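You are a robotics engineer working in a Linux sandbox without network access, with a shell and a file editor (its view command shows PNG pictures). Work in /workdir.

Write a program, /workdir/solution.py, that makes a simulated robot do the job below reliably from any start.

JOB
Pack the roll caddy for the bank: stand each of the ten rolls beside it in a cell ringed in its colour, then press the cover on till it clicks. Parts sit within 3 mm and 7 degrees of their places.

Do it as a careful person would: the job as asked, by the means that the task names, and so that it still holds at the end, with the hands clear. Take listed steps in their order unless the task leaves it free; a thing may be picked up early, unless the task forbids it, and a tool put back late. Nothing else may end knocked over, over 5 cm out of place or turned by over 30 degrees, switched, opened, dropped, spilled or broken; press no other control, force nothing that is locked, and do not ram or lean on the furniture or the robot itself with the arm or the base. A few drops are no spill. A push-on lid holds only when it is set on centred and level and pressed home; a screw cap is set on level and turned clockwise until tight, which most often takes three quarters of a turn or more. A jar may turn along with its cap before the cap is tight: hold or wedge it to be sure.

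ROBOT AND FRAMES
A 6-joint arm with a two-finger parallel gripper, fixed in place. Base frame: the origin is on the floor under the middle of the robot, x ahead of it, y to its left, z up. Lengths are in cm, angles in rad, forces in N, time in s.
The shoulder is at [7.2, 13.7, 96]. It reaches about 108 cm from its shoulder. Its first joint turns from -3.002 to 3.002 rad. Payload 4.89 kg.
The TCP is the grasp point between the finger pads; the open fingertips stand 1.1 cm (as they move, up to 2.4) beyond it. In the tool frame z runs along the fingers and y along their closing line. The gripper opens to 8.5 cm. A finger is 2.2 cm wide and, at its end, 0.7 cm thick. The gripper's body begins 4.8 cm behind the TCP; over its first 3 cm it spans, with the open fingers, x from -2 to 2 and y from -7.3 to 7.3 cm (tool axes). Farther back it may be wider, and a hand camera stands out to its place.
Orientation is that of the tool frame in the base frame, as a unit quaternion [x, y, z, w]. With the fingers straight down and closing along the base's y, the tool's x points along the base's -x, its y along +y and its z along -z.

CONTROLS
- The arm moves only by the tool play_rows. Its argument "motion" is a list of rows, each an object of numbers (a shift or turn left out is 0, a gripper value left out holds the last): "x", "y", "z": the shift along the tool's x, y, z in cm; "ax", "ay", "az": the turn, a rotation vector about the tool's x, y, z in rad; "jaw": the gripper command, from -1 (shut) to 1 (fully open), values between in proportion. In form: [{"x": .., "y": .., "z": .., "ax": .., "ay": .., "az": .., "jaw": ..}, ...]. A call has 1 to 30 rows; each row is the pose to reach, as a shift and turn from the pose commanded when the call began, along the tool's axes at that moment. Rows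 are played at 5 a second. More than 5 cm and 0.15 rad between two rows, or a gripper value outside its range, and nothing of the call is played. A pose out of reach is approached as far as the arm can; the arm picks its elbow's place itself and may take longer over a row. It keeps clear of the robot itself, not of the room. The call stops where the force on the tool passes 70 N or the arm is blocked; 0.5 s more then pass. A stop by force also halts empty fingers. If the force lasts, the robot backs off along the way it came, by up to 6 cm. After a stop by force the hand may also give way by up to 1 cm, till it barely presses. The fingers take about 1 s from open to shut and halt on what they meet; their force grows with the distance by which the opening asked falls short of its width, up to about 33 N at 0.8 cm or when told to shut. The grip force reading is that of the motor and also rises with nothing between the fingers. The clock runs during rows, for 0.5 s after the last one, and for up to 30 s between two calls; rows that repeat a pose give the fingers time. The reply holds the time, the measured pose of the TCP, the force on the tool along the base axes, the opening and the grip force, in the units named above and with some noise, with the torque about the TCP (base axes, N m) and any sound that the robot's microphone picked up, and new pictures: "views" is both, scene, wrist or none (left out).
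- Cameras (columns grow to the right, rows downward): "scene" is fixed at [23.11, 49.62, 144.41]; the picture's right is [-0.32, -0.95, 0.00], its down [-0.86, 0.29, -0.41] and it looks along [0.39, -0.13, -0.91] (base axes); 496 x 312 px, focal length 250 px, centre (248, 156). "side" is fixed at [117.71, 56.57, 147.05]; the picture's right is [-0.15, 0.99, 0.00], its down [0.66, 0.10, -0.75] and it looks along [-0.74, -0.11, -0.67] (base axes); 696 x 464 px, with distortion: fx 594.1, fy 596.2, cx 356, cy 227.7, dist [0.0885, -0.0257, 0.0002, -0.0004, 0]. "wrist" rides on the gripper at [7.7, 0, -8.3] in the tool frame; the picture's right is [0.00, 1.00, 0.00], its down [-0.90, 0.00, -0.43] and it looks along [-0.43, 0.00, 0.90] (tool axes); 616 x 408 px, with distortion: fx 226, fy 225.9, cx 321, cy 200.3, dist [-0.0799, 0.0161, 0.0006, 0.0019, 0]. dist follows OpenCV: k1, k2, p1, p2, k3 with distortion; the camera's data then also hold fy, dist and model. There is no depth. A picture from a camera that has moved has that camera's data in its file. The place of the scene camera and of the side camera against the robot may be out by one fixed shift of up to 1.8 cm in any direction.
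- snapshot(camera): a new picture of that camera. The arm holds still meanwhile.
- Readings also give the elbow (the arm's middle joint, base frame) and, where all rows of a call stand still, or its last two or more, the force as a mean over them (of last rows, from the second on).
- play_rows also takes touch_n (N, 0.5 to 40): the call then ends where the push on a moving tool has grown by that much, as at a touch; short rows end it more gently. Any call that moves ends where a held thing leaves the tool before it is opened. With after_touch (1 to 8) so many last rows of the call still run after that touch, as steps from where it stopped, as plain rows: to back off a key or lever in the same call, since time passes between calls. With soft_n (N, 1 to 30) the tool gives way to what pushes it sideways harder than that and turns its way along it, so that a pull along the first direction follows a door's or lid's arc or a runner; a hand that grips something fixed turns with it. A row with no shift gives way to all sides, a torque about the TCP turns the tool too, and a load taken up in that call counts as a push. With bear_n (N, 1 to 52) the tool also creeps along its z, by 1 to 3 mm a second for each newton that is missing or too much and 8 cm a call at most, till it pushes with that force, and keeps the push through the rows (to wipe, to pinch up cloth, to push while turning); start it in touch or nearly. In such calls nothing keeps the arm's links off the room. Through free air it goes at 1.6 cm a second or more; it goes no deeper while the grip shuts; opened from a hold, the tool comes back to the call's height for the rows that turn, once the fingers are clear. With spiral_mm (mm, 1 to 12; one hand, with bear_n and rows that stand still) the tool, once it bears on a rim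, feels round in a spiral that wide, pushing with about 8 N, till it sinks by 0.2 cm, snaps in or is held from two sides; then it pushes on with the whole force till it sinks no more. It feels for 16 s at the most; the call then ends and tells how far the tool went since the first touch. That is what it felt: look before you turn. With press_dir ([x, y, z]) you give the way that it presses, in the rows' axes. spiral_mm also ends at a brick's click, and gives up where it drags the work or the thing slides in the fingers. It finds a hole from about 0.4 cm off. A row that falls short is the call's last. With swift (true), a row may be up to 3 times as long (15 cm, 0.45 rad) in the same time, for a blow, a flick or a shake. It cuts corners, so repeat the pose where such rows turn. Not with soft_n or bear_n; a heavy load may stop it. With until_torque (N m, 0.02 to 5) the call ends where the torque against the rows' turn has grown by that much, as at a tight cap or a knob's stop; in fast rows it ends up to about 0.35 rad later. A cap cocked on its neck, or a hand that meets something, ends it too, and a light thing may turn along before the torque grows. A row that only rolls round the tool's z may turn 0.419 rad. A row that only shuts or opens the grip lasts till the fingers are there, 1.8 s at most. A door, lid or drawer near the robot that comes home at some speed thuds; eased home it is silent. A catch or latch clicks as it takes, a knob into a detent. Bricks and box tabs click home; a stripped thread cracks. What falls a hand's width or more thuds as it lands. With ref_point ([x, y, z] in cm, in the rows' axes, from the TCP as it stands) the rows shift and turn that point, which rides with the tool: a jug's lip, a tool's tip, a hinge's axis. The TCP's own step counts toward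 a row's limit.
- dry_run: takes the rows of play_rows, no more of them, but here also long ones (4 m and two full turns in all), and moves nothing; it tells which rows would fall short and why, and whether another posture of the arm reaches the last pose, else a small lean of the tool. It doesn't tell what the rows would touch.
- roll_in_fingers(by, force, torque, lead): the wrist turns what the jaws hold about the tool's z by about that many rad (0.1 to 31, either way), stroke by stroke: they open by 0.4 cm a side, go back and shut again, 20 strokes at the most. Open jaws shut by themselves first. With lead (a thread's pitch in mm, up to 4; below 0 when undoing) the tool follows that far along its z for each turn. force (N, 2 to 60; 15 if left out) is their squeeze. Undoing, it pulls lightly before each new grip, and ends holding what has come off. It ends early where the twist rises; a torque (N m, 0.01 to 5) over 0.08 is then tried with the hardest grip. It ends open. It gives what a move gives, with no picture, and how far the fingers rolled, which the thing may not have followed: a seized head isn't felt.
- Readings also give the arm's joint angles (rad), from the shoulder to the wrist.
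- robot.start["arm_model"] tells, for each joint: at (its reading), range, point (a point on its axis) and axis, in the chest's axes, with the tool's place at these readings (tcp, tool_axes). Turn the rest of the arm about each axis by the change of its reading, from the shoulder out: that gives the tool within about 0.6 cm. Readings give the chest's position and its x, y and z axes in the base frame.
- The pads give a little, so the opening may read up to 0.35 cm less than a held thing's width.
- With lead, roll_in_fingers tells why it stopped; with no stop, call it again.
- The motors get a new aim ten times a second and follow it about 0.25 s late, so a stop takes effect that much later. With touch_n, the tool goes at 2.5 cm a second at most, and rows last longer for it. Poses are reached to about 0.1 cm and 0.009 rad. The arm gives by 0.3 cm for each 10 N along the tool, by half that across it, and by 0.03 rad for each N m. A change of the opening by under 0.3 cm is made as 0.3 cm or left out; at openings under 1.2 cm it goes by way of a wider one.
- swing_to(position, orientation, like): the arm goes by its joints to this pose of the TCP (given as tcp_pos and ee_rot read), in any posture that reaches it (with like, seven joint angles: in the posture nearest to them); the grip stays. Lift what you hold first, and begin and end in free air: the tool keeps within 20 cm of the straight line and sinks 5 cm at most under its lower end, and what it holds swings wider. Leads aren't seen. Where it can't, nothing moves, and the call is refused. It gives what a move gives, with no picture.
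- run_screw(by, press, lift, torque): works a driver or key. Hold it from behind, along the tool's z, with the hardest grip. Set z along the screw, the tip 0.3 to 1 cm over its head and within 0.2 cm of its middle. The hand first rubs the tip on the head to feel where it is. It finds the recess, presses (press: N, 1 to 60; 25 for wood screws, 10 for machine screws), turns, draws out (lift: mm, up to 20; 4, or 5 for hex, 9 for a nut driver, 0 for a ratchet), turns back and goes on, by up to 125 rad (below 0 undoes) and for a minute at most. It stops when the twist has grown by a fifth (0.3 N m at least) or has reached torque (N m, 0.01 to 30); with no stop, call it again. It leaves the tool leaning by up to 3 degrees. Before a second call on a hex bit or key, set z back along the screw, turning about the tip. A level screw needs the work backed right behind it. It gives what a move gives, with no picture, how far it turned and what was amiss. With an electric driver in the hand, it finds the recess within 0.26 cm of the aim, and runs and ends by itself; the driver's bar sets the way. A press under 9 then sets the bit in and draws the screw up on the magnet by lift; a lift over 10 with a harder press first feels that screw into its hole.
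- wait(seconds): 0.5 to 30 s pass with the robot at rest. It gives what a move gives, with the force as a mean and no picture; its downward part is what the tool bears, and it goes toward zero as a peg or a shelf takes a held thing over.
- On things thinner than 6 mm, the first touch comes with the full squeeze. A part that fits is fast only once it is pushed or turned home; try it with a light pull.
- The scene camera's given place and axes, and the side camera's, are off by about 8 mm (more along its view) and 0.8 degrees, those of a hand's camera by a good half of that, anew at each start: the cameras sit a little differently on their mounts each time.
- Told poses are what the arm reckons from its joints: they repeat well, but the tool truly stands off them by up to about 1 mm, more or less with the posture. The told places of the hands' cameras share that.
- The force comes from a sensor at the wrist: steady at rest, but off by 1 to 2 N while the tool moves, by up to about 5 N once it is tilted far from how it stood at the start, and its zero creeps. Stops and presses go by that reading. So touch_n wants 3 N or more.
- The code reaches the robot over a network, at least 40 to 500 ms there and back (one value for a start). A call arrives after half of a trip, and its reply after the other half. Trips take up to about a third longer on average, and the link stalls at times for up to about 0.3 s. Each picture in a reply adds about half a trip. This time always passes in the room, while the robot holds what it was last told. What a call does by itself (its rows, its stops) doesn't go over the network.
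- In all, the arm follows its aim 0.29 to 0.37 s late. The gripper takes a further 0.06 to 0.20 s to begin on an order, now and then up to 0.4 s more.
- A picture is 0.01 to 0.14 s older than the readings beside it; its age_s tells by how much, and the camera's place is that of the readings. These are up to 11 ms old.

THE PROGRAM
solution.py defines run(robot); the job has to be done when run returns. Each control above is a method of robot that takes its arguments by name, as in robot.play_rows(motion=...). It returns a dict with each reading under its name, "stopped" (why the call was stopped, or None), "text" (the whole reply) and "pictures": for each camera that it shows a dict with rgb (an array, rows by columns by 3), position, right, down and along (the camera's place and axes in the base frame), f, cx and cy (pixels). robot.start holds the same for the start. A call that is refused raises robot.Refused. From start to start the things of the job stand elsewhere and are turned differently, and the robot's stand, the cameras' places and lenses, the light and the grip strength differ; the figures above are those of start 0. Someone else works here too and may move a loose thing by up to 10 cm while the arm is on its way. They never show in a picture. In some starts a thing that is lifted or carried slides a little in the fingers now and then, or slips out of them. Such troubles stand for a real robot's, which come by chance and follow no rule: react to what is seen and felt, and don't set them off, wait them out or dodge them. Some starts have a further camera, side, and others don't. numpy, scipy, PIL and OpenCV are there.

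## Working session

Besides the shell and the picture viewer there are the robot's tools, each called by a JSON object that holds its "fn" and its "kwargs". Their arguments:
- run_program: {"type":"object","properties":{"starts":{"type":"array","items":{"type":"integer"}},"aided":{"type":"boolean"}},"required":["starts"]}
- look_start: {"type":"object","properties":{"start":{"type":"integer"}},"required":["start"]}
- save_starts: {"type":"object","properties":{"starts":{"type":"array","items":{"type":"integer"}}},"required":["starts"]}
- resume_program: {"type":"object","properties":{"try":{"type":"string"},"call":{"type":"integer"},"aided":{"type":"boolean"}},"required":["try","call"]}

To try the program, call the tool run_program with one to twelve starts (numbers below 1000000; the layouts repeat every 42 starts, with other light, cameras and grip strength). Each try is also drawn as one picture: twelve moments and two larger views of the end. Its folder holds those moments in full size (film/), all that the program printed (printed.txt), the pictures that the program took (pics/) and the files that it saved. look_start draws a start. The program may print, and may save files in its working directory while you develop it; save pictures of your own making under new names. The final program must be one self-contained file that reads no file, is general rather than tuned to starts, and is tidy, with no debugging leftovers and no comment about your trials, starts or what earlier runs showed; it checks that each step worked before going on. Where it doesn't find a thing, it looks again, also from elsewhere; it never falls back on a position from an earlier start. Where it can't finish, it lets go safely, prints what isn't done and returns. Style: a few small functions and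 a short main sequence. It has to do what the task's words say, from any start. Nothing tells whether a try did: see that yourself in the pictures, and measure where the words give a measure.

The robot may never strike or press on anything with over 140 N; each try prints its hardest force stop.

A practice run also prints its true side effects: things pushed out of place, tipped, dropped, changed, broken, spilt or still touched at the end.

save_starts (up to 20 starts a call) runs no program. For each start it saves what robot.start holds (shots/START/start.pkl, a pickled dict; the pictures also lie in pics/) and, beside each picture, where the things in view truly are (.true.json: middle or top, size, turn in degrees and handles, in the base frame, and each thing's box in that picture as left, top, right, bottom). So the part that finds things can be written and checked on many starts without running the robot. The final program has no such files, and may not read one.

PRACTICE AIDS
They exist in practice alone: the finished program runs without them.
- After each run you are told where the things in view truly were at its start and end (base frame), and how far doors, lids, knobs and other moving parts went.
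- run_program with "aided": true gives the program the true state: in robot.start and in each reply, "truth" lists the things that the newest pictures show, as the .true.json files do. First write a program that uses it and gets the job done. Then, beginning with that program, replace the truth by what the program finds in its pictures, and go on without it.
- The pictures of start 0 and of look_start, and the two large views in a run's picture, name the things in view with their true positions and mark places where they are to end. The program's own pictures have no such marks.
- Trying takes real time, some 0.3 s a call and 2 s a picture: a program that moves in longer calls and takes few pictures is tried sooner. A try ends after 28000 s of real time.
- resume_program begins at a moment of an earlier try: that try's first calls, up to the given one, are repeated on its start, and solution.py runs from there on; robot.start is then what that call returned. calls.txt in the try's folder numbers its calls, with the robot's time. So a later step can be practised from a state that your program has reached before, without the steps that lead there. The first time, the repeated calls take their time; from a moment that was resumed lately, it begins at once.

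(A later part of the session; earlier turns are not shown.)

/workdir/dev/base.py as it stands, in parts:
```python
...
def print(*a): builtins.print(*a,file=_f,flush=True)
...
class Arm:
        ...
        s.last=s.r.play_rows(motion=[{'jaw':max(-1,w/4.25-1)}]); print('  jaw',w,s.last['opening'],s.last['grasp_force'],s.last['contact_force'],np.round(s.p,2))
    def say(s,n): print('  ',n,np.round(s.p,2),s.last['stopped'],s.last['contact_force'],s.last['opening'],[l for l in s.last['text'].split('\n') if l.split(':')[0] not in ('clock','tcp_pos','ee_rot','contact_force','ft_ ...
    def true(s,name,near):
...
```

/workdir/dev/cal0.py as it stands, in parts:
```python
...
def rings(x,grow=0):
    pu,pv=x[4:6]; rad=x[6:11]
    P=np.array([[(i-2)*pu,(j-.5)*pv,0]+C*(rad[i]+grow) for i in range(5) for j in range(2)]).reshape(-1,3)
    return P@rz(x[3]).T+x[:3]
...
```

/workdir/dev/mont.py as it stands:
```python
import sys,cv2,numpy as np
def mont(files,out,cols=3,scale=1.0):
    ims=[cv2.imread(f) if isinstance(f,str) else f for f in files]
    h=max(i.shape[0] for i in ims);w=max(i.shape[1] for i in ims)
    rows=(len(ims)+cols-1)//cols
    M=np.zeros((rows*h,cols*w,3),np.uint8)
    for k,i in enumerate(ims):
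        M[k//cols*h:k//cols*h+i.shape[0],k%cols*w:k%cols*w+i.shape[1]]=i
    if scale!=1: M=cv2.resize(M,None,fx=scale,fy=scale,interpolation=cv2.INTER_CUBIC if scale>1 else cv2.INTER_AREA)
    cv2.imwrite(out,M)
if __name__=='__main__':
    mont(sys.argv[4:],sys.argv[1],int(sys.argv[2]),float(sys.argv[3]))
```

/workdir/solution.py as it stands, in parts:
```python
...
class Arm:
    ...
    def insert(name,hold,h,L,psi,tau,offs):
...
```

View /tmp/a.png

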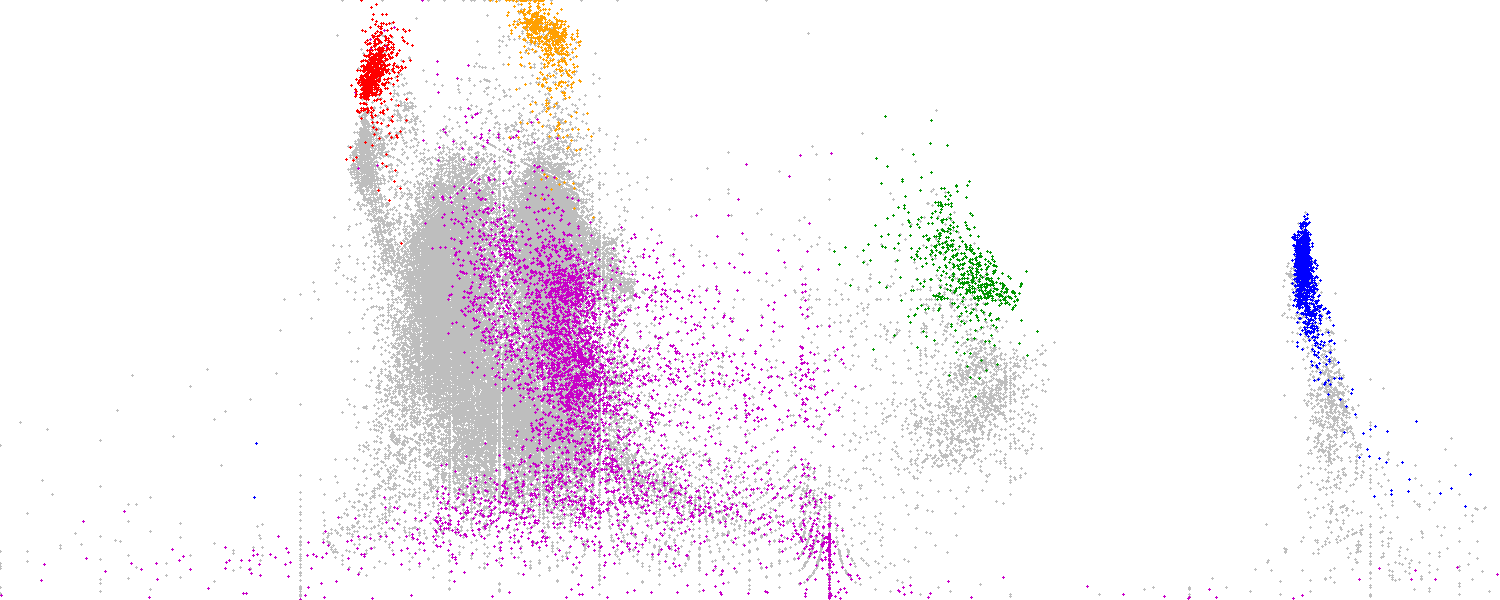

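```bash
cd /workdir; mkdir -p src; cat > src/a_head.py <<'E'
"""Stand ten coin rolls in the caddy's cells of their colours, then press the cover on.

Lengths are in cm and angles in rad. A pose is a 4 x 4 matrix in the base frame.
"""
import itertools
from collections import namedtuple

import cv2
import numpy as np
from scipy.optimize import least_squares
from scipy.spatial.transform import Rotation

UP = np.array([0.0, 0.0, 1.0])
USUAL_TABLE = 76.0  # only to start the search; the height is then measured

# A roll's origin is its middle, with z along it.
Kind = namedtuple('Kind', 'radius length hues saturation ring ring_rgb')
KINDS = {
    'green': Kind(0.93, 6.9, (75, 150), 0.33, 1.49, (70, 130, 60)),
    'orange': Kind(1.25, 7.2, (20, 34), 0.76, 1.80, (240, 140, 50)),
    'red': Kind(0.99, 7.8, (-5, 13), 0.78, 1.54, (225, 75, 55)),
    'blue': Kind(1.10, 8.0, (200, 245), 0.25, 1.65, (85, 105, 155)),
}
LABEL = 0.29  # the label reaches this share of the length from the middle
Roll = namedtuple('Roll', 'colour pose')

# The caddy's origin is the middle of its top.
Cell = namedtuple('Cell', 'colour place')
CELLS = [Cell(colour, (4.1 * (column - 2), row, 0.0))
         for column, colour in enumerate(('red', 'blue', 'blue', 'green', 'orange'))
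         for row in (-2.1, 2.1)]
CADDY_TOP, CADDY_BASE = (10.35, 4.3), (10.9, 4.8)  # half sizes
CADDY_HEIGHT, CELL_DEPTH, LEDGE_DEPTH = 3.6, 2.8, 1.4
REST_HEIGHT = 0.4

# The cover's origin is the middle of its rim.
SHELL, SHELL_TOP = (10.8, 4.7), 7.0
HANDLE, HANDLE_TOP = (3.0, 0.9), 9.2

FINGERTIP, PAD_HALF_WIDTH = 2.4, 1.1


class Trouble(Exception):
    """A step did not work."""


# ---------------------------------------------------------------- geometry

def pose(place=(0, 0, 0), turn=(0, 0, 0)):
    result = np.eye(4)
    result[:3, :3] = Rotation.from_rotvec(turn).as_matrix()
    result[:3, 3] = place
    return result


def placed(frame, points):
    return np.asarray(points) @ frame[:3, :3].T + frame[:3, 3]


def seen_from(frame, points):
    return (np.asarray(points) - frame[:3, 3]) @ frame[:3, :3]


def raised(frame, height):
    return pose(UP * height) @ frame


def unit(vectors):
    return vectors / np.maximum(np.linalg.norm(vectors, axis=-1, keepdims=True), 1e-9)


def level(angle):
    """The level unit vector(s) of this heading."""
    return np.stack([np.cos(angle), np.sin(angle), np.zeros_like(angle)], axis=-1)


def bearing(vector):
    return np.arctan2(vector[1], vector[0])


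def turn_onto(start, end):
    """The shortest rotation vector that takes one unit vector to another."""
    axis = np.cross(start, end)
    return unit(axis) * np.arctan2(np.linalg.norm(axis), start @ end)


def ramp(values, low, high):
    return np.clip((values - low) / (high - low), 0, 1)


def hand_boxes(opening):
    """Boxes (x, y and z ranges in the tool frame) round the fingers, palm, body and camera."""
    gap = opening / 2
    tip = FINGERTIP - 1.3 * ramp(opening, 4.0, 8.5) ** 1.5
    finger = [((-1.1, 1.1), (gap, gap + 0.8), (tip - 1.8, tip)),
              ((-1.1, 1.1), (gap, gap + 1.3), (tip - 3.8, tip - 1.8)),
              ((-1.5, 1.5), (gap - 0.1, gap + 3.1), (tip - 5.7, tip - 3.8)),
              ((-2.0, 2.0), (0.6 * gap, max(6.5, gap + 3.1)), (-8.0, tip - 5.7))]
    other = [(x, (-y[1], -y[0]), z) for x, y, z in finger]
    return finger + other + [((-2.0, 2.0), (-3.0, 3.0), (-8.0, -6.2)),
                             ((-3.8, 3.8), (-3.8, 3.8), (-24.0, -7.8)),
                             ((-5.9, -3.8), (-2.0, 2.0), (-11.5, -7.4)),
                             ((6.4, 9.6), (-1.4, 1.4), (-11.3, -7.7))]


E
cat > src/b_see.py <<'E'
# ---------------------------------------------------------------- pictures

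class View:
    """A picture with its camera's pose; `free` marks the pixels that the hand does not hide."""

    def __init__(self, picture):
        self.lens = picture
        self.rgb = picture['rgb'].astype(np.float32)
        axes = np.column_stack([picture['right'], picture['down'], picture['along']])
        self.told = self.pose = pose(picture['position'], Rotation.from_matrix(axes).as_rotvec())
        self.free = np.ones(self.rgb.shape[:2], np.float32)
        self.free[:3] = self.free[-3:] = self.free[:, :3] = self.free[:, -3:] = 0
        hue, self.saturation, self.value = cv2.split(cv2.cvtColor(self.rgb / 255, cv2.COLOR_RGB2HSV))
        hue = (hue + 60) % 360 - 60
        self.paint = {colour: ramp(np.minimum(hue - kind.hues[0], kind.hues[1] - hue), -3, 0)
                      * ramp(self.saturation - kind.saturation, -0.05, 0.05) * ramp(self.value, 0.04, 0.1)
                      for colour, kind in KINDS.items()}

    @property
    def eye(self):
        return self.pose[:3, 3]

    def project(self, points):
        x, y, z = np.moveaxis(seen_from(self.pose, points), -1, 0)
        z = np.maximum(z, 0.25 * np.hypot(x, y) + 1e-6)
        x, y = x / z, y / z
        k1, k2, p1, p2, k3 = self.lens.get('dist', np.zeros(5))
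        r2 = x * x + y * y
        gain = 1 + r2 * (k1 + r2 * (k2 + r2 * k3))
        x, y = x * gain + 2 * p1 * x * y + p2 * (r2 + 2 * x * x), y * gain + 2 * p2 * x * y + p1 * (r2 + 2 * y * y)
        pixels = np.stack([x * self.lens['f'] + self.lens['cx'],
                           y * self.lens.get('fy', self.lens['f']) + self.lens['cy']], axis=-1)
        return np.where(r2[..., None] > 6, pixels * 0 + 1e3 * np.stack([x, y], axis=-1).clip(-9, 9), pixels)

    def without(self, solids):
        """The free mask less the outlines of these convex clouds of points."""
        free = self.free.copy()
        for points in solids:
            cv2.fillConvexPoly(free, cv2.convexHull(np.rint(self.project(points)).astype(np.int32)), 0)
        return free


def sample(image, pixels, method=cv2.INTER_LINEAR):
    """The image's values at pixels of any shape; zero outside it."""
    flat = pixels.reshape(-1, 2).astype(np.float32)
    padded = np.concatenate([flat, np.zeros((512 - len(flat) % 512, 2), np.float32)])
    values = cv2.remap(image, padded.reshape(-1, 512, 2), None, method)
    return values.reshape(len(padded), -1)[:len(flat)].reshape(pixels.shape[:-1] + image.shape[2:])


def grid(half_x, half_y, step):
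    x, y = np.meshgrid(np.arange(-half_x, half_x + step / 2, step), np.arange(-half_y, half_y + step / 2, step))
    return np.stack([x, y, np.zeros_like(x)], axis=-1)


# An outline is an array of rows: a point, its direction along the edge, and a sign. The sign is 1 if the picture,
# seen from outside the part, is brighter on the right of that direction, -1 if on the left and 0 if unknown.

def edge_rows(points, directions, sign):
    return np.column_stack([points, np.broadcast_to(directions, points.shape), np.full(len(points), sign)])


def arc(centre, radius, angles, sign=0):
    return edge_rows(np.add(centre, radius * level(angles)), level(angles + np.pi / 2), sign)


def line(start, end, count, sign=0):
    return edge_rows(np.linspace(start, end, 2 * count + 1)[1::2], unit(np.subtract(end, start)), sign)


def rectangle(half, height, spacing, sign=0, rounding=0.2):
    corners = np.array([(x * half[0], y * half[1], height) for x, y in ((1, 1), (-1, 1), (-1, -1), (1, -1))])
    sides = zip(corners, np.roll(corners, -1, axis=0))
    return np.vstack([line(a + rounding * unit(b - a), b - rounding * unit(b - a),
                           int(np.linalg.norm(b - a) / spacing), sign) for a, b in sides])


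def ring_outline(eye):
    return np.vstack([arc(cell.place, KINDS[cell.colour].ring, np.arange(24) * np.pi / 12, 1) for cell in CELLS])


def caddy_outline(eye):
    return np.vstack([ring_outline(eye), rectangle(CADDY_TOP, 0, 0.8, -1)])


def cover_outline(eye):
    """The shell's top and the handle's silhouette, which runs along its foot on the sides that face the eye."""
    handle = rectangle(HANDLE, HANDLE_TOP - 0.06, 0.2)
    facing = np.einsum('ij,ij->i', np.cross(handle[:, 3:6], UP), eye - handle[:, :3]) > 0
    handle[facing, 2] = SHELL_TOP
    return np.vstack([handle, rectangle(SHELL, SHELL_TOP, 0.5)])


def roll_outline(colour):
    radius, length = KINDS[colour][:2]

    def outline(eye):
        front = bearing(eye)
        spread = np.arccos(min(radius / np.hypot(*eye[:2]), 1))
        near = front + spread * np.linspace(-0.8, 0.8, 12)
        far = front + np.pi + (np.pi - spread) * np.linspace(-0.9, 0.9, 12)
        edges = [line(foot - 0.46 * length * UP, foot + 0.46 * length * UP, 22)
                 for foot in radius * level(front + np.array([-spread, spread]))]
        for end in (-1, 1):
            end_in_view = end * eye[2] > length / 2
            edges.append(arc(end * LABEL * length * UP, radius, near, end))
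            edges.append(arc(end * (length / 2 - 0.05) * UP, radius - 0.05, far if end_in_view else near))
        return np.vstack(edges)
    return outline


Fit = namedtuple('Fit', 'pose support matches')


def edge_profiles(view, free, outline, frame, pivot, offsets):
    """For each visible outline point: itself, its pixel, its normal, how its edge moves with a shift and turn
    about the pivot, and the contrast across it at these pixel offsets."""
    edges = outline(seen_from(frame, view.eye))
    edges = edges[sample(free, view.project(placed(frame, edges[:, :3]))) > 0.9]
    points, sign = placed(frame, edges[:, :3]), edges[:, 6:]
    pixels = view.project(points)
    along = unit(view.project(points + 0.01 * edges[:, 3:6] @ frame[:3, :3].T) - pixels)
    normals = along[:, ::-1] * (-1, 1)
    slope = np.column_stack([((view.project(points + 0.01 * axis) - pixels) * normals).sum(1) / 0.01
                             for axis in pivot[:3, :3].T])
    slopes = np.hstack([slope, np.cross(seen_from(pivot, points), slope)])
    right, left = (sample(view.rgb, pixels[:, None] + (offsets + side)[:, None] * normals[:, None], cv2.INTER_CUBIC)
                   for side in (0.8, -0.8))
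    step = np.where(sign == 0, np.sqrt(((right - left) ** 2).mean(2)), (sign * (right - left).mean(2)).clip(0))
    floor = 3 + 0.02 * (right + left).mean((1, 2))
    return edges[:, :3], pixels, normals, slopes, step / floor[:, None]


def peak_offsets(contrast, offsets):
    """Where the strongest edge near the middle of each profile lies, and how far it can be trusted (0 to 1)."""
    best = (contrast * (1 - 0.08 * offsets ** 2)).argmax(1).clip(1, len(offsets) - 2)
    before, peak, after = (contrast[np.arange(len(best)), best + shift] for shift in (-1, 0, 1))
    between = (0.5 * (before - after) / np.minimum(before - 2 * peak + after, -1e-6)).clip(-2, 2)
    return offsets[best] + between * (offsets[1] - offsets[0]), ramp(peak, 0.3, 1.5)


def fit(views, outline, guess, spread, pivot=None, hiding=()):
    """Lay a part's outline on the pictures' edges, first by a random search and then by robust least squares.

    `spread` is the doubt in the three shifts and three turns along the pivot's axes. The support is the share of
    the outline that meets an edge.
    """
    pivot = pose(guess[:3, 3]) if pivot is None else pivot
    spread, change = np.asarray(spread, float), np.zeros(6)
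    masks = [view.without(hiding) for view in views]
    chance = np.random.default_rng(0)

    def frames():
        shifted = pivot @ pose(change[:3] * spread[:3], change[3:] * spread[3:])
        return shifted @ np.linalg.inv(pivot) @ guess, shifted

    def measure(offsets):
        parts = [edge_profiles(view, free, outline, *frames(), offsets) for view, free in zip(views, masks)]
        return map(np.concatenate, zip(*parts))

    wide = np.arange(-20, 20.1, 0.5)
    for scale in (1, 0.5, 0.2, 0.07):
        *_, slopes, contrast = measure(wide)
        trials = chance.normal(size=(3000, 6)) * scale * (spread > 0) * (np.arange(3000) > 0)[:, None]
        index = np.rint(2 * (trials @ (slopes * spread).T - wide[0])).astype(int).clip(0, len(wide) - 1)
        merit = (contrast / (contrast + 2))[np.arange(len(contrast)), index].sum(1)
        change += trials[(merit - 0.004 * len(contrast) * ((change + trials) ** 2).sum(1)).argmax()]
    narrow = np.arange(-2, 2.1, 0.25)
    for tolerance in (1.0, 0.6, 0.4, 0.4):
        points, pixels, normals, slopes, contrast = measure(narrow)
        offsets, trust = peak_offsets(contrast, narrow)
        weighted = slopes * spread * (trust / (1 + (offsets / tolerance) ** 2))[:, None]
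        change += np.linalg.solve(weighted.T @ (slopes * spread) + np.eye(6), weighted.T @ offsets - change)
    good = trust * (abs(offsets) < 0.8)
    matches = [part[good > 0.5] for part in (points, pixels + offsets[:, None] * normals, normals)]
    return Fit(frames()[0], good.sum() / max(len(good), 40), matches)


def on_table(shift, turn):
    return shift, shift, 0, 0, 0, turn


def scan(response, centre, reach, headings, step):
    """The best (score, level pose) near a centre; `response` scores a grid of base-frame points."""
    points, found = grid(reach, reach, step), []
    for heading in headings:
        plane = placed(pose(centre, UP * heading), points)
        scores = response(plane)
        best = np.unravel_index(scores.argmax(), scores.shape)
        found.append((scores[best], pose(plane[best], UP * heading)))
    return max(found, key=lambda item: item[0])


def spot_caddy(view, centre, reach, headings, step=0.3):
    """Correlate the picture, laid out on the caddy's plane, with the pattern of its rings."""
    points = grid(36 * step if step < 0.35 else 27 * step, 15 * step if step < 0.35 else 11 * step, step / 3)
    pattern = np.where((abs(points[..., :2]) < CADDY_TOP).all(-1)[..., None], (240, 215, 185), (90, 60, 50))
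    for cell in CELLS:
        distance, kind = np.linalg.norm(points - cell.place, axis=-1), KINDS[cell.colour]
        pattern[distance < kind.ring] = kind.ring_rgb
        pattern[distance < kind.ring - 0.5] = (80, 60, 50)
    pattern = np.ascontiguousarray(cv2.blur(pattern.astype(np.float32), (5, 5))[::3, ::3])
    tint = np.float32([[1.5, -0.7, -0.2], [-0.7, 1.9, -0.6], [-0.2, -0.6, 1.4]])
    rows, columns = pattern.shape[0] // 2, pattern.shape[1] // 2

    def response(plane):
        flat = cv2.transform(sample(view.rgb, view.project(plane)), tint)
        flat[::2, ::2] += 6
        scores = cv2.matchTemplate(flat, cv2.transform(pattern, tint), cv2.TM_CCOEFF_NORMED)
        return np.pad(scores, ((rows, rows), (columns, columns)))
    return scan(response, centre, reach, headings, step)


def spot_cover(views, centre, reach, step=0.2):
    """Look for the dull dark handle with the edges of the shell's top round it."""
    def shifted_mean(image, half, shift=(0, 0)):
        size = tuple(2 * round(h / step) + 1 for h in half)
        return np.roll(cv2.blur(image, size), [round(s / step) for s in shift[::-1]], axis=(0, 1))

    def frame_of_edges(view, plane, half):
        pixels = view.project(plane)
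        flat, free = sample(view.rgb, pixels), sample(view.free, pixels)
        across = [np.abs(cv2.Sobel(flat, -1, *order)).mean(2) for order in ((1, 0), (0, 1))]
        ends, sides = (ramp(a - b, 3, 30) * free for a, b in (across, across[::-1]))
        return sum(shifted_mean(ends, (0, half[1]), (s * half[0], 0)) + shifted_mean(sides, (half[0], 0), (0, s * half[1]))
                   for s in (-1, 1)) / 4

    def response(plane):
        total = 0
        for view in views:
            dull = ramp(view.saturation, 0.5, 0.38) * ramp(view.value, 0.7, 0.55) * view.free
            inside = shifted_mean(sample(dull, view.project(plane + UP * HANDLE_TOP)), (HANDLE[0] - 0.3, HANDLE[1] - 0.3))
            total = total + (inside * frame_of_edges(view, plane + UP * HANDLE_TOP, HANDLE)
                             * (0.3 + frame_of_edges(view, plane + UP * SHELL_TOP, SHELL)))
        return total / len(views)
    return scan(response, centre, reach, np.radians(np.arange(0, 180, 4)), step)


def roll_likeness(views, colour, centres, axes, sunk=False):
    """How much rolls at these places look like a pale label between two painted ends (0 to 1)."""
    radius, length = KINDS[colour][:2]
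    total, weights = 0, 0.25
    for view in views:
        sight = unit(view.eye - centres)
        side = np.cross(axes, sight)
        broadside, side = np.linalg.norm(side, axis=1), unit(side)
        front = np.cross(side, axes)

        def patch(heights, angles, swell=0.0):
            return view.project(np.stack([centres + h * length * axes + (radius + swell) * (np.cos(a) * front + np.sin(a) * side)
                                          for h in heights for a in angles], axis=1))
        around, ends = (-0.8, 0, 0.8), ((1,) if sunk else (1, -1))
        bands = patch([end * h for end in ends for h in (0.33, 0.39, 0.45)], around)
        label = patch((0.05, 0.15, 0.25) if sunk else (-0.25, -0.12, 0, 0.12, 0.25), around)
        beside = patch([end * 0.39 for end in ends], (-np.pi / 2, np.pi / 2), 0.45)
        band_paint, label_paint, stray_paint = (sample(view.paint[colour], p).mean(1) for p in (bands, label, beside))
        brighter = sample(view.rgb, label).mean((1, 2)) / (sample(view.rgb, bands).mean((1, 2)) + 1)
        weight = ramp(broadside, 0.15, 0.45) * (sample(view.free, np.hstack([bands, label])).mean(1) > 0.85)
        total = total + weight * (band_paint - label_paint) * ramp(brighter, 0.9, 1.35) * (1 - 0.7 * stray_paint)
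        weights = weights + weight
    return total / weights


def roll_guesses(views, colour, floor, lying):
    """Middles and axes of rolls that would stand or lie on these floor points with painted ends."""
    radius, length = KINDS[colour][:2]

    def painted(points):
        return sum(sample(view.paint[colour], view.project(points)) for view in views) > 0.6
    if not lying:
        centres = floor[painted(floor + 0.82 * length * UP)] + length / 2 * UP
        return centres, np.tile(UP, (len(centres), 1))
    ends = floor[painted(floor + radius * UP)] + radius * UP
    axes = np.tile(level(np.radians(np.arange(0, 180, 5))), (len(ends), 1))
    centres = np.repeat(ends, 36, axis=0) + 0.39 * length * axes
    keep = painted(centres + 0.39 * length * axes) & ~painted(centres)
    return centres[keep], axes[keep]


def spot_rolls(views, colour, guesses, least=0.3):
    """The guesses that look most like rolls, each with its likeness, the best first."""
    centres, axes = map(np.vstack, zip(*guesses))
    scores = roll_likeness(views, colour, centres, axes)
    found = []
    while len(scores) and scores.max() > least:
        best = scores.argmax()
        found.append((scores[best], Roll(colour, pose(centres[best], turn_onto(UP, axes[best])))))
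        gap = np.inf
        for own, other in itertools.product(KINDS[colour].length * np.linspace(-0.4, 0.4, 5), repeat=2):
            gap = np.minimum(gap, np.linalg.norm(centres + other * axes - centres[best] - own * axes[best], axis=1))
        scores[gap < 2 * KINDS[colour].radius] = 0
    return found


def calibrate(views, caddy):
    """The hand camera's error on its mount and the caddy's pose that explain the rings in all views."""
    sightings = []
    for view in views:
        _, guess = spot_caddy(view, caddy[:3, 3], 14, bearing(caddy[:3, 0]) + np.radians(np.arange(-8, 9, 2)))
        rough = fit([view], caddy_outline, guess, (0.2, 0.2, 0.8, 0.01, 0.01, 0.02))
        fine = fit([view], ring_outline, rough.pose, (0.05, 0.05, 0.2, 0.01, 0.01, 0.005))
        if fine.support < 0.6:
            raise Trouble('the caddy\'s rings are not clear in a picture')
        sightings.append(fine.matches)

    def unpack(x):
        return pose(x[:3], x[3:6]), pose(x[6:9], UP * x[9])

    def misfit(x):
        mount, frame = unpack(x)
        errors = []
        for view, (points, pixels, normals) in zip(views, sightings):
            view.pose = view.told @ mount
            errors.append(((view.project(placed(frame, points)) - pixels) * normals).sum(1))
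        return np.concatenate(errors)
    solved = least_squares(misfit, np.r_[np.zeros(6), caddy[:3, 3], bearing(caddy[:3, 0])], loss='soft_l1', f_scale=0.3)
    if max(np.median(abs(part)) for part in np.array_split(misfit(solved.x), len(views))) > 0.5:
        raise Trouble('the pictures of the caddy do not agree')
    return unpack(solved.x)


E
cat > dev/lib.py <<'E'
import sys,pickle,time,glob,os; sys.path.insert(0,'/workdir/dev')
for _f in sorted(glob.glob('/workdir/src/*.py')): exec(compile(open(_f).read(),_f,'exec'))
from mont import mont
np.set_printoptions(suppress=True,linewidth=200)
def mkview(r,l,mount=np.eye(4)):
    v=View(r['pictures']['wrist']); v.pose=v.told@mount
    v.tool=pose(l['tcp_pos'],Rotation.from_quat(l['ee_rot']).as_rotvec())
    v.free=v.without([placed(v.tool,list(itertools.product(*b))) for b in hand_boxes(l['opening'])[:9]]); v.truth=r.get('truth'); return v
def tpose(t):
    if 'coin roll' in t['name']:
        return pose(t['centre'],turn_onto(UP,level(np.radians(t['yaw']+90)) if t['tilt']>45 else UP))
    return pose(np.r_[t['centre'][:2],t['foot_top_z'][t['name']=='roll caddy']],UP*np.radians(t['yaw']))
def draw(v,items,S=2,gain=1.):
    im=cv2.resize(np.clip(v.rgb*gain*(.6+.4*v.free[...,None]),0,255).astype(np.uint8)[...,::-1],None,fx=S,fy=S,interpolation=cv2.INTER_CUBIC)
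    for o,T in items:
        for p in v.project(placed(T,o(seen_from(T,v.eye))[:,:3])): cv2.circle(im,(int((p[0]+.5)*S),int((p[1]+.5)*S)),1,(255,255,0),-1)
    return im
def dyaw(A,B): return (np.degrees(bearing(A[:3,0])-bearing(B[:3,0]))+90)%180-90
E
cat > dev/t1.py <<'E'
from lib import *
cal={}
for s in [0,2,3,4,5,6,7,8,9,10,11,12]:
    L=pickle.load(open(f'/workdir/runs/006_start{s}/log.pkl','rb'))
    T=L[0][1]['truth']; C=tpose([t for t in T if t['name']=='roll caddy'][0])
    t0=time.time()
    V=[mkview(*L[i][1:]) for i in (2,3,6,5)]
    sc,g=spot_caddy(V[0],C[:3,3]+[5,5,0],30,np.radians(np.arange(0,360,5)))
    t1=time.time()
    try: m,c=calibrate(V,g)
    except Trouble as e: print(s,e); continue
    cal[s]=(m,c); t2=time.time()
    V=[mkview(*L[i][1:],m) for i in (1,2,8)]
    table=c[2,3]-3.6; centre=np.r_[c[:2,3],table]
    cs,cg=spot_cover(V[:2],centre,32); cf=fit(V[:2],cover_outline,cg,on_table(.3,.04)); t3=time.time()
    CV=tpose([t for t in L[2][1]['truth'] if t['name']=='caddy cover'][0])
    o=''
    floor=grid(45,45,.3).reshape(-1,3)+centre
    for col in KINDS:
        G=[roll_guesses(V,col,floor,False),roll_guesses(V,col,floor+UP*.3,True)]
        F=spot_rolls(V,col,G,.15); TT=np.array([t['centre'] for t in T if t['name']==col+' coin roll'])
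        o+=' '+col[0]+':'+','.join('%.2f%s'%(a,'' if np.linalg.norm(TT-r.pose[:3,3],axis=1).min()<.7 else '!') for a,r in F)
    print(s,'ncc %.2f'%sc,np.round(m[:3,3],2),np.round(c[:3,3]-C[:3,3],2),'cover %.2f %.2f'%(cs,cf.support),np.round(cf.pose[:2,3]-CV[:2,3],2),'%.1f'%dyaw(cf.pose,CV),o,np.round(np.diff([t0,t1,t2,t3,time.time()]),1))
pickle.dump(cal,open('/workdir/dev/cal1.pkl','wb'))
E
python3 dev/t1.py
```

```text
0 ncc 0.75 [0.37 0.08 0.25] [ 0.05  0.   -0.09] cover 0.96 0.72 [ 0.03 -0.02] 0.3  g:0.55,0.45,0.26!,0.21!,0.19!,0.17!,0.17!,0.16! o:0.67,0.57 r:0.35,0.16 b:0.78,0.76,0.73,0.65,0.24!,0.22! [0.6 0.6 2.4 0.3]
2 ncc 0.81 [ 0.34  0.23 -0.21] [ 0.02  0.06 -0.09] cover 1.01 0.76 [-0.01 -0.01] -0.7  g:0.66,0.57,0.27!,0.19!,0.18!,0.16! o:0.55,0.42 r:0.62,0.57,0.20!,0.18!,0.18!,0.15! b:0.83,0.82,0.81,0.74,0.27!,0.18!,0.16! [0.5 0.6 2.4 0.5]
3 ncc 0.83 [0.07 0.21 0.47] [ 0.09 -0.05 -0.08] cover 1.06 0.74 [ 0.02 -0.01] -0.2  g:0.49,0.39,0.34!,0.34!,0.22!,0.17! o:0.62,0.40 r:0.58,0.46,0.17! b:0.87,0.87,0.79,0.74,0.25!,0.18!,0.17! [0.5 0.5 2.6 0.3]
4 ncc 0.73 [ 0.06  0.25 -0.6 ] [ 0.07 -0.11 -0.03] cover 1.02 0.69 [0.09 0.01] -0.0  g:0.56,0.48,0.33!,0.31!,0.29!,0.27!,0.22!,0.21!,0.20! o:0.81,0.34,0.18! r:0.76,0.69,0.21!,0.21! b:0.88,0.86,0.85,0.79,0.27!,0.24!,0.19!,0.16! [0.5 0.4 2.5 0.3]
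5 ncc 0.55 [-0.5   0.34 -0.94] [ 0.03 -0.06 -0.1 ] cover 1.07 0.76 [0.01 0.02] 0.3  g:0.68,0.57,0.36!,0.29!,0.21!,0.19! o:0.65,0.30 r:0.64,0.33,0.16! b:0.84,0.80,0.73,0.56,0.27! [0.5 0.5 2.3 0.2]
6 ncc 0.86 [ 0.02 -0.1   0.56] [ 0.03 -0.06 -0.03] cover 0.91 0.70 [ 0.07 -0.03] -0.1  g:0.55,0.47,0.28!,0.23!,0.20!,0.19!,0.18! o:0.63,0.61 r:0.62,0.49,0.16!,0.15! b:0.81,0.81,0.78,0.75,0.25!,0.25!,0.18!,0.16! [0.5 0.5 2.2 0.3]
7 ncc 0.73 [ 0.2   0.25 -0.63] [-0.03 -0.08 -0.06] cover 1.01 0.73 [0.01 0.01] -0.2  g:0.53,0.50,0.32!,0.26!,0.17! o:0.66,0.29 r:0.51,0.36,0.18!,0.16! b:0.88,0.80,0.77,0.77,0.28!,0.18!,0.16!,0.15! [0.5 0.5 2.2 0.3]
8 ncc 0.78 [ 0.18 -0.16  0.19] [-0.05  0.01 -0.03] cover 0.95 0.73 [ 0.04 -0.  ] 0.2  g:0.61,0.55,0.36!,0.19!,0.16! o:0.78,0.78,0.22!,0.18! r:0.82,0.56,0.20!,0.18!,0.15! b:0.87,0.82,0.80,0.73,0.26!,0.21!,0.15! [0.4 0.6 2.4 0.6]
9 ncc 0.83 [-0.13  0.37  0.38] [-0.04 -0.12 -0.09] cover 0.91 0.71 [-0.02 -0.09] -0.1  g:0.54,0.52,0.28!,0.28!,0.28!,0.25! o:0.77,0.37,0.21!,0.18! r:0.80,0.75,0.17!,0.17! b:0.83,0.82,0.80,0.79,0.27!,0.25!,0.18!,0.18!,0.16! [0.5 0.4 2.4 0.4]
10 ncc 0.81 [-0.02  0.39  0.94] [-0.06  0.05 -0.05] cover 0.94 0.69 [0.04 0.04] 0.7  g:0.75,0.49,0.27!,0.24!,0.20!,0.20!,0.19! o:0.76,0.45 r:0.77,0.65,0.22!,0.19!,0.18! b:0.88,0.87,0.84,0.73,0.28!,0.22!,0.18!,0.18! [0.5 0.5 2.3 0.7]
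11 ncc 0.85 [-0.41 -0.16 -0.  ] [-0.09 -0.12 -0.08] cover 0.90 0.71 [-0.05 -0.18] 0.1  g:0.68,0.48,0.36!,0.27!,0.25!,0.19!,0.17! o:0.66,0.43 r:0.65,0.63,0.23!,0.19!,0.16! b:0.84,0.84,0.82,0.80,0.28!,0.20!,0.19!,0.18! [0.5 0.5 2.4 0.6]
12 ncc 0.76 [ 0.54 -0.07  0.21] [ 0.05 -0.03 -0.06] cover 1.03 0.71 [ 0.1 -0. ] 0.3  g:0.68,0.44,0.28!,0.26!,0.26!,0.25!,0.23!,0.21!,0.17! o:0.63,0.56 r:0.67,0.57 b:0.86,0.85,0.80,0.72,0.26!,0.24!,0.20!,0.18!,0.16! [0.6 0.5 2.4 0.4]
```

```bash
cd /workdir; ls; ls src dev runs; cat src/a_head.py
```

```text
dev
pics
runs
shots
solution.py
src
start0
dev:
base.py
cal0.pkl
cal0.py
cal1.pkl
col.py
hand.py
lib.py
meas.py
mont.py
reach.py
t1.py
tab.py
v0.py

runs:
002_start1
005_start1
006_start0
006_start10
006_start11
006_start12
006_start2
006_start3
006_start4
006_start5
006_start6
006_start7
006_start8
006_start9
007_start1
008_start1

src:
a_head.py
b_see.py
"""Stand ten coin rolls in the caddy's cells of their colours, then press the cover on.

Lengths are in cm and angles in rad. A pose is a 4 x 4 matrix in the base frame.
"""
import itertools
from collections import namedtuple

import cv2
import numpy as np
from scipy.optimize import least_squares
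from scipy.spatial.transform import Rotation

UP = np.array([0.0, 0.0, 1.0])
USUAL_TABLE = 76.0  # only to start the search; the height is then measured

# A roll's origin is its middle, with z along it.
Kind = namedtuple('Kind', 'radius length hues saturation ring ring_rgb')
KINDS = {
    'green': Kind(0.93, 6.9, (75, 150), 0.33, 1.49, (70, 130, 60)),
    'orange': Kind(1.25, 7.2, (20, 34), 0.76, 1.80, (240, 140, 50)),
    'red': Kind(0.99, 7.8, (-5, 13), 0.78, 1.54, (225, 75, 55)),
    'blue': Kind(1.10, 8.0, (200, 245), 0.25, 1.65, (85, 105, 155)),
}
LABEL = 0.29  # the label reaches this share of the length from the middle
Roll = namedtuple('Roll', 'colour pose')

# The caddy's origin is the middle of its top.
Cell = namedtuple('Cell', 'colour place')
CELLS = [Cell(colour, (4.1 * (column - 2), row, 0.0))
         for column, colour in enumerate(('red', 'blue', 'blue', 'green', 'orange'))
         for row in (-2.1, 2.1)]
CADDY_TOP, CADDY_BASE = (10.35, 4.3), (10.9, 4.8)  # half sizes
CADDY_HEIGHT, CELL_DEPTH, LEDGE_DEPTH = 3.6, 2.8, 1.4
REST_HEIGHT = 0.4

# The cover's origin is the middle of its rim.
SHELL, SHELL_TOP = (10.8, 4.7), 7.0
HANDLE, HANDLE_TOP = (3.0, 0.9), 9.2

FINGERTIP, PAD_HALF_WIDTH = 2.4, 1.1


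class Trouble(Exception):
    """A step did not work."""


# ---------------------------------------------------------------- geometry

def pose(place=(0, 0, 0), turn=(0, 0, 0)):
    result = np.eye(4)
    result[:3, :3] = Rotation.from_rotvec(turn).as_matrix()
    result[:3, 3] = place
    return result


def placed(frame, points):
    return np.asarray(points) @ frame[:3, :3].T + frame[:3, 3]


def seen_from(frame, points):
    return (np.asarray(points) - frame[:3, 3]) @ frame[:3, :3]


def raised(frame, height):
    return pose(UP * height) @ frame


def unit(vectors):
    return vectors / np.maximum(np.linalg.norm(vectors, axis=-1, keepdims=True), 1e-9)


def level(angle):
    """The level unit vector(s) of this heading."""
    return np.stack([np.cos(angle), np.sin(angle), np.zeros_like(angle)], axis=-1)


def bearing(vector):
    return np.arctan2(vector[1], vector[0])


def turn_onto(start, end):
    """The shortest rotation vector that takes one unit vector to another."""
    axis = np.cross(start, end)
    return unit(axis) * np.arctan2(np.linalg.norm(axis), start @ end)


def ramp(values, low, high):
    return np.clip((values - low) / (high - low), 0, 1)


def hand_boxes(opening):
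    """Boxes (x, y and z ranges in the tool frame) round the fingers, palm, body and camera."""
    gap = opening / 2
    tip = FINGERTIP - 1.3 * ramp(opening, 4.0, 8.5) ** 1.5
    finger = [((-1.1, 1.1), (gap, gap + 0.8), (tip - 1.8, tip)),
              ((-1.1, 1.1), (gap, gap + 1.3), (tip - 3.8, tip - 1.8)),
              ((-1.5, 1.5), (gap - 0.1, gap + 3.1), (tip - 5.7, tip - 3.8)),
              ((-2.0, 2.0), (0.6 * gap, max(6.5, gap + 3.1)), (-8.0, tip - 5.7))]
    other = [(x, (-y[1], -y[0]), z) for x, y, z in finger]
    return finger + other + [((-2.0, 2.0), (-3.0, 3.0), (-8.0, -6.2)),
                             ((-3.8, 3.8), (-3.8, 3.8), (-24.0, -7.8)),
                             ((-5.9, -3.8), (-2.0, 2.0), (-11.5, -7.4)),
                             ((6.4, 9.6), (-1.4, 1.4), (-11.3, -7.7))]
```

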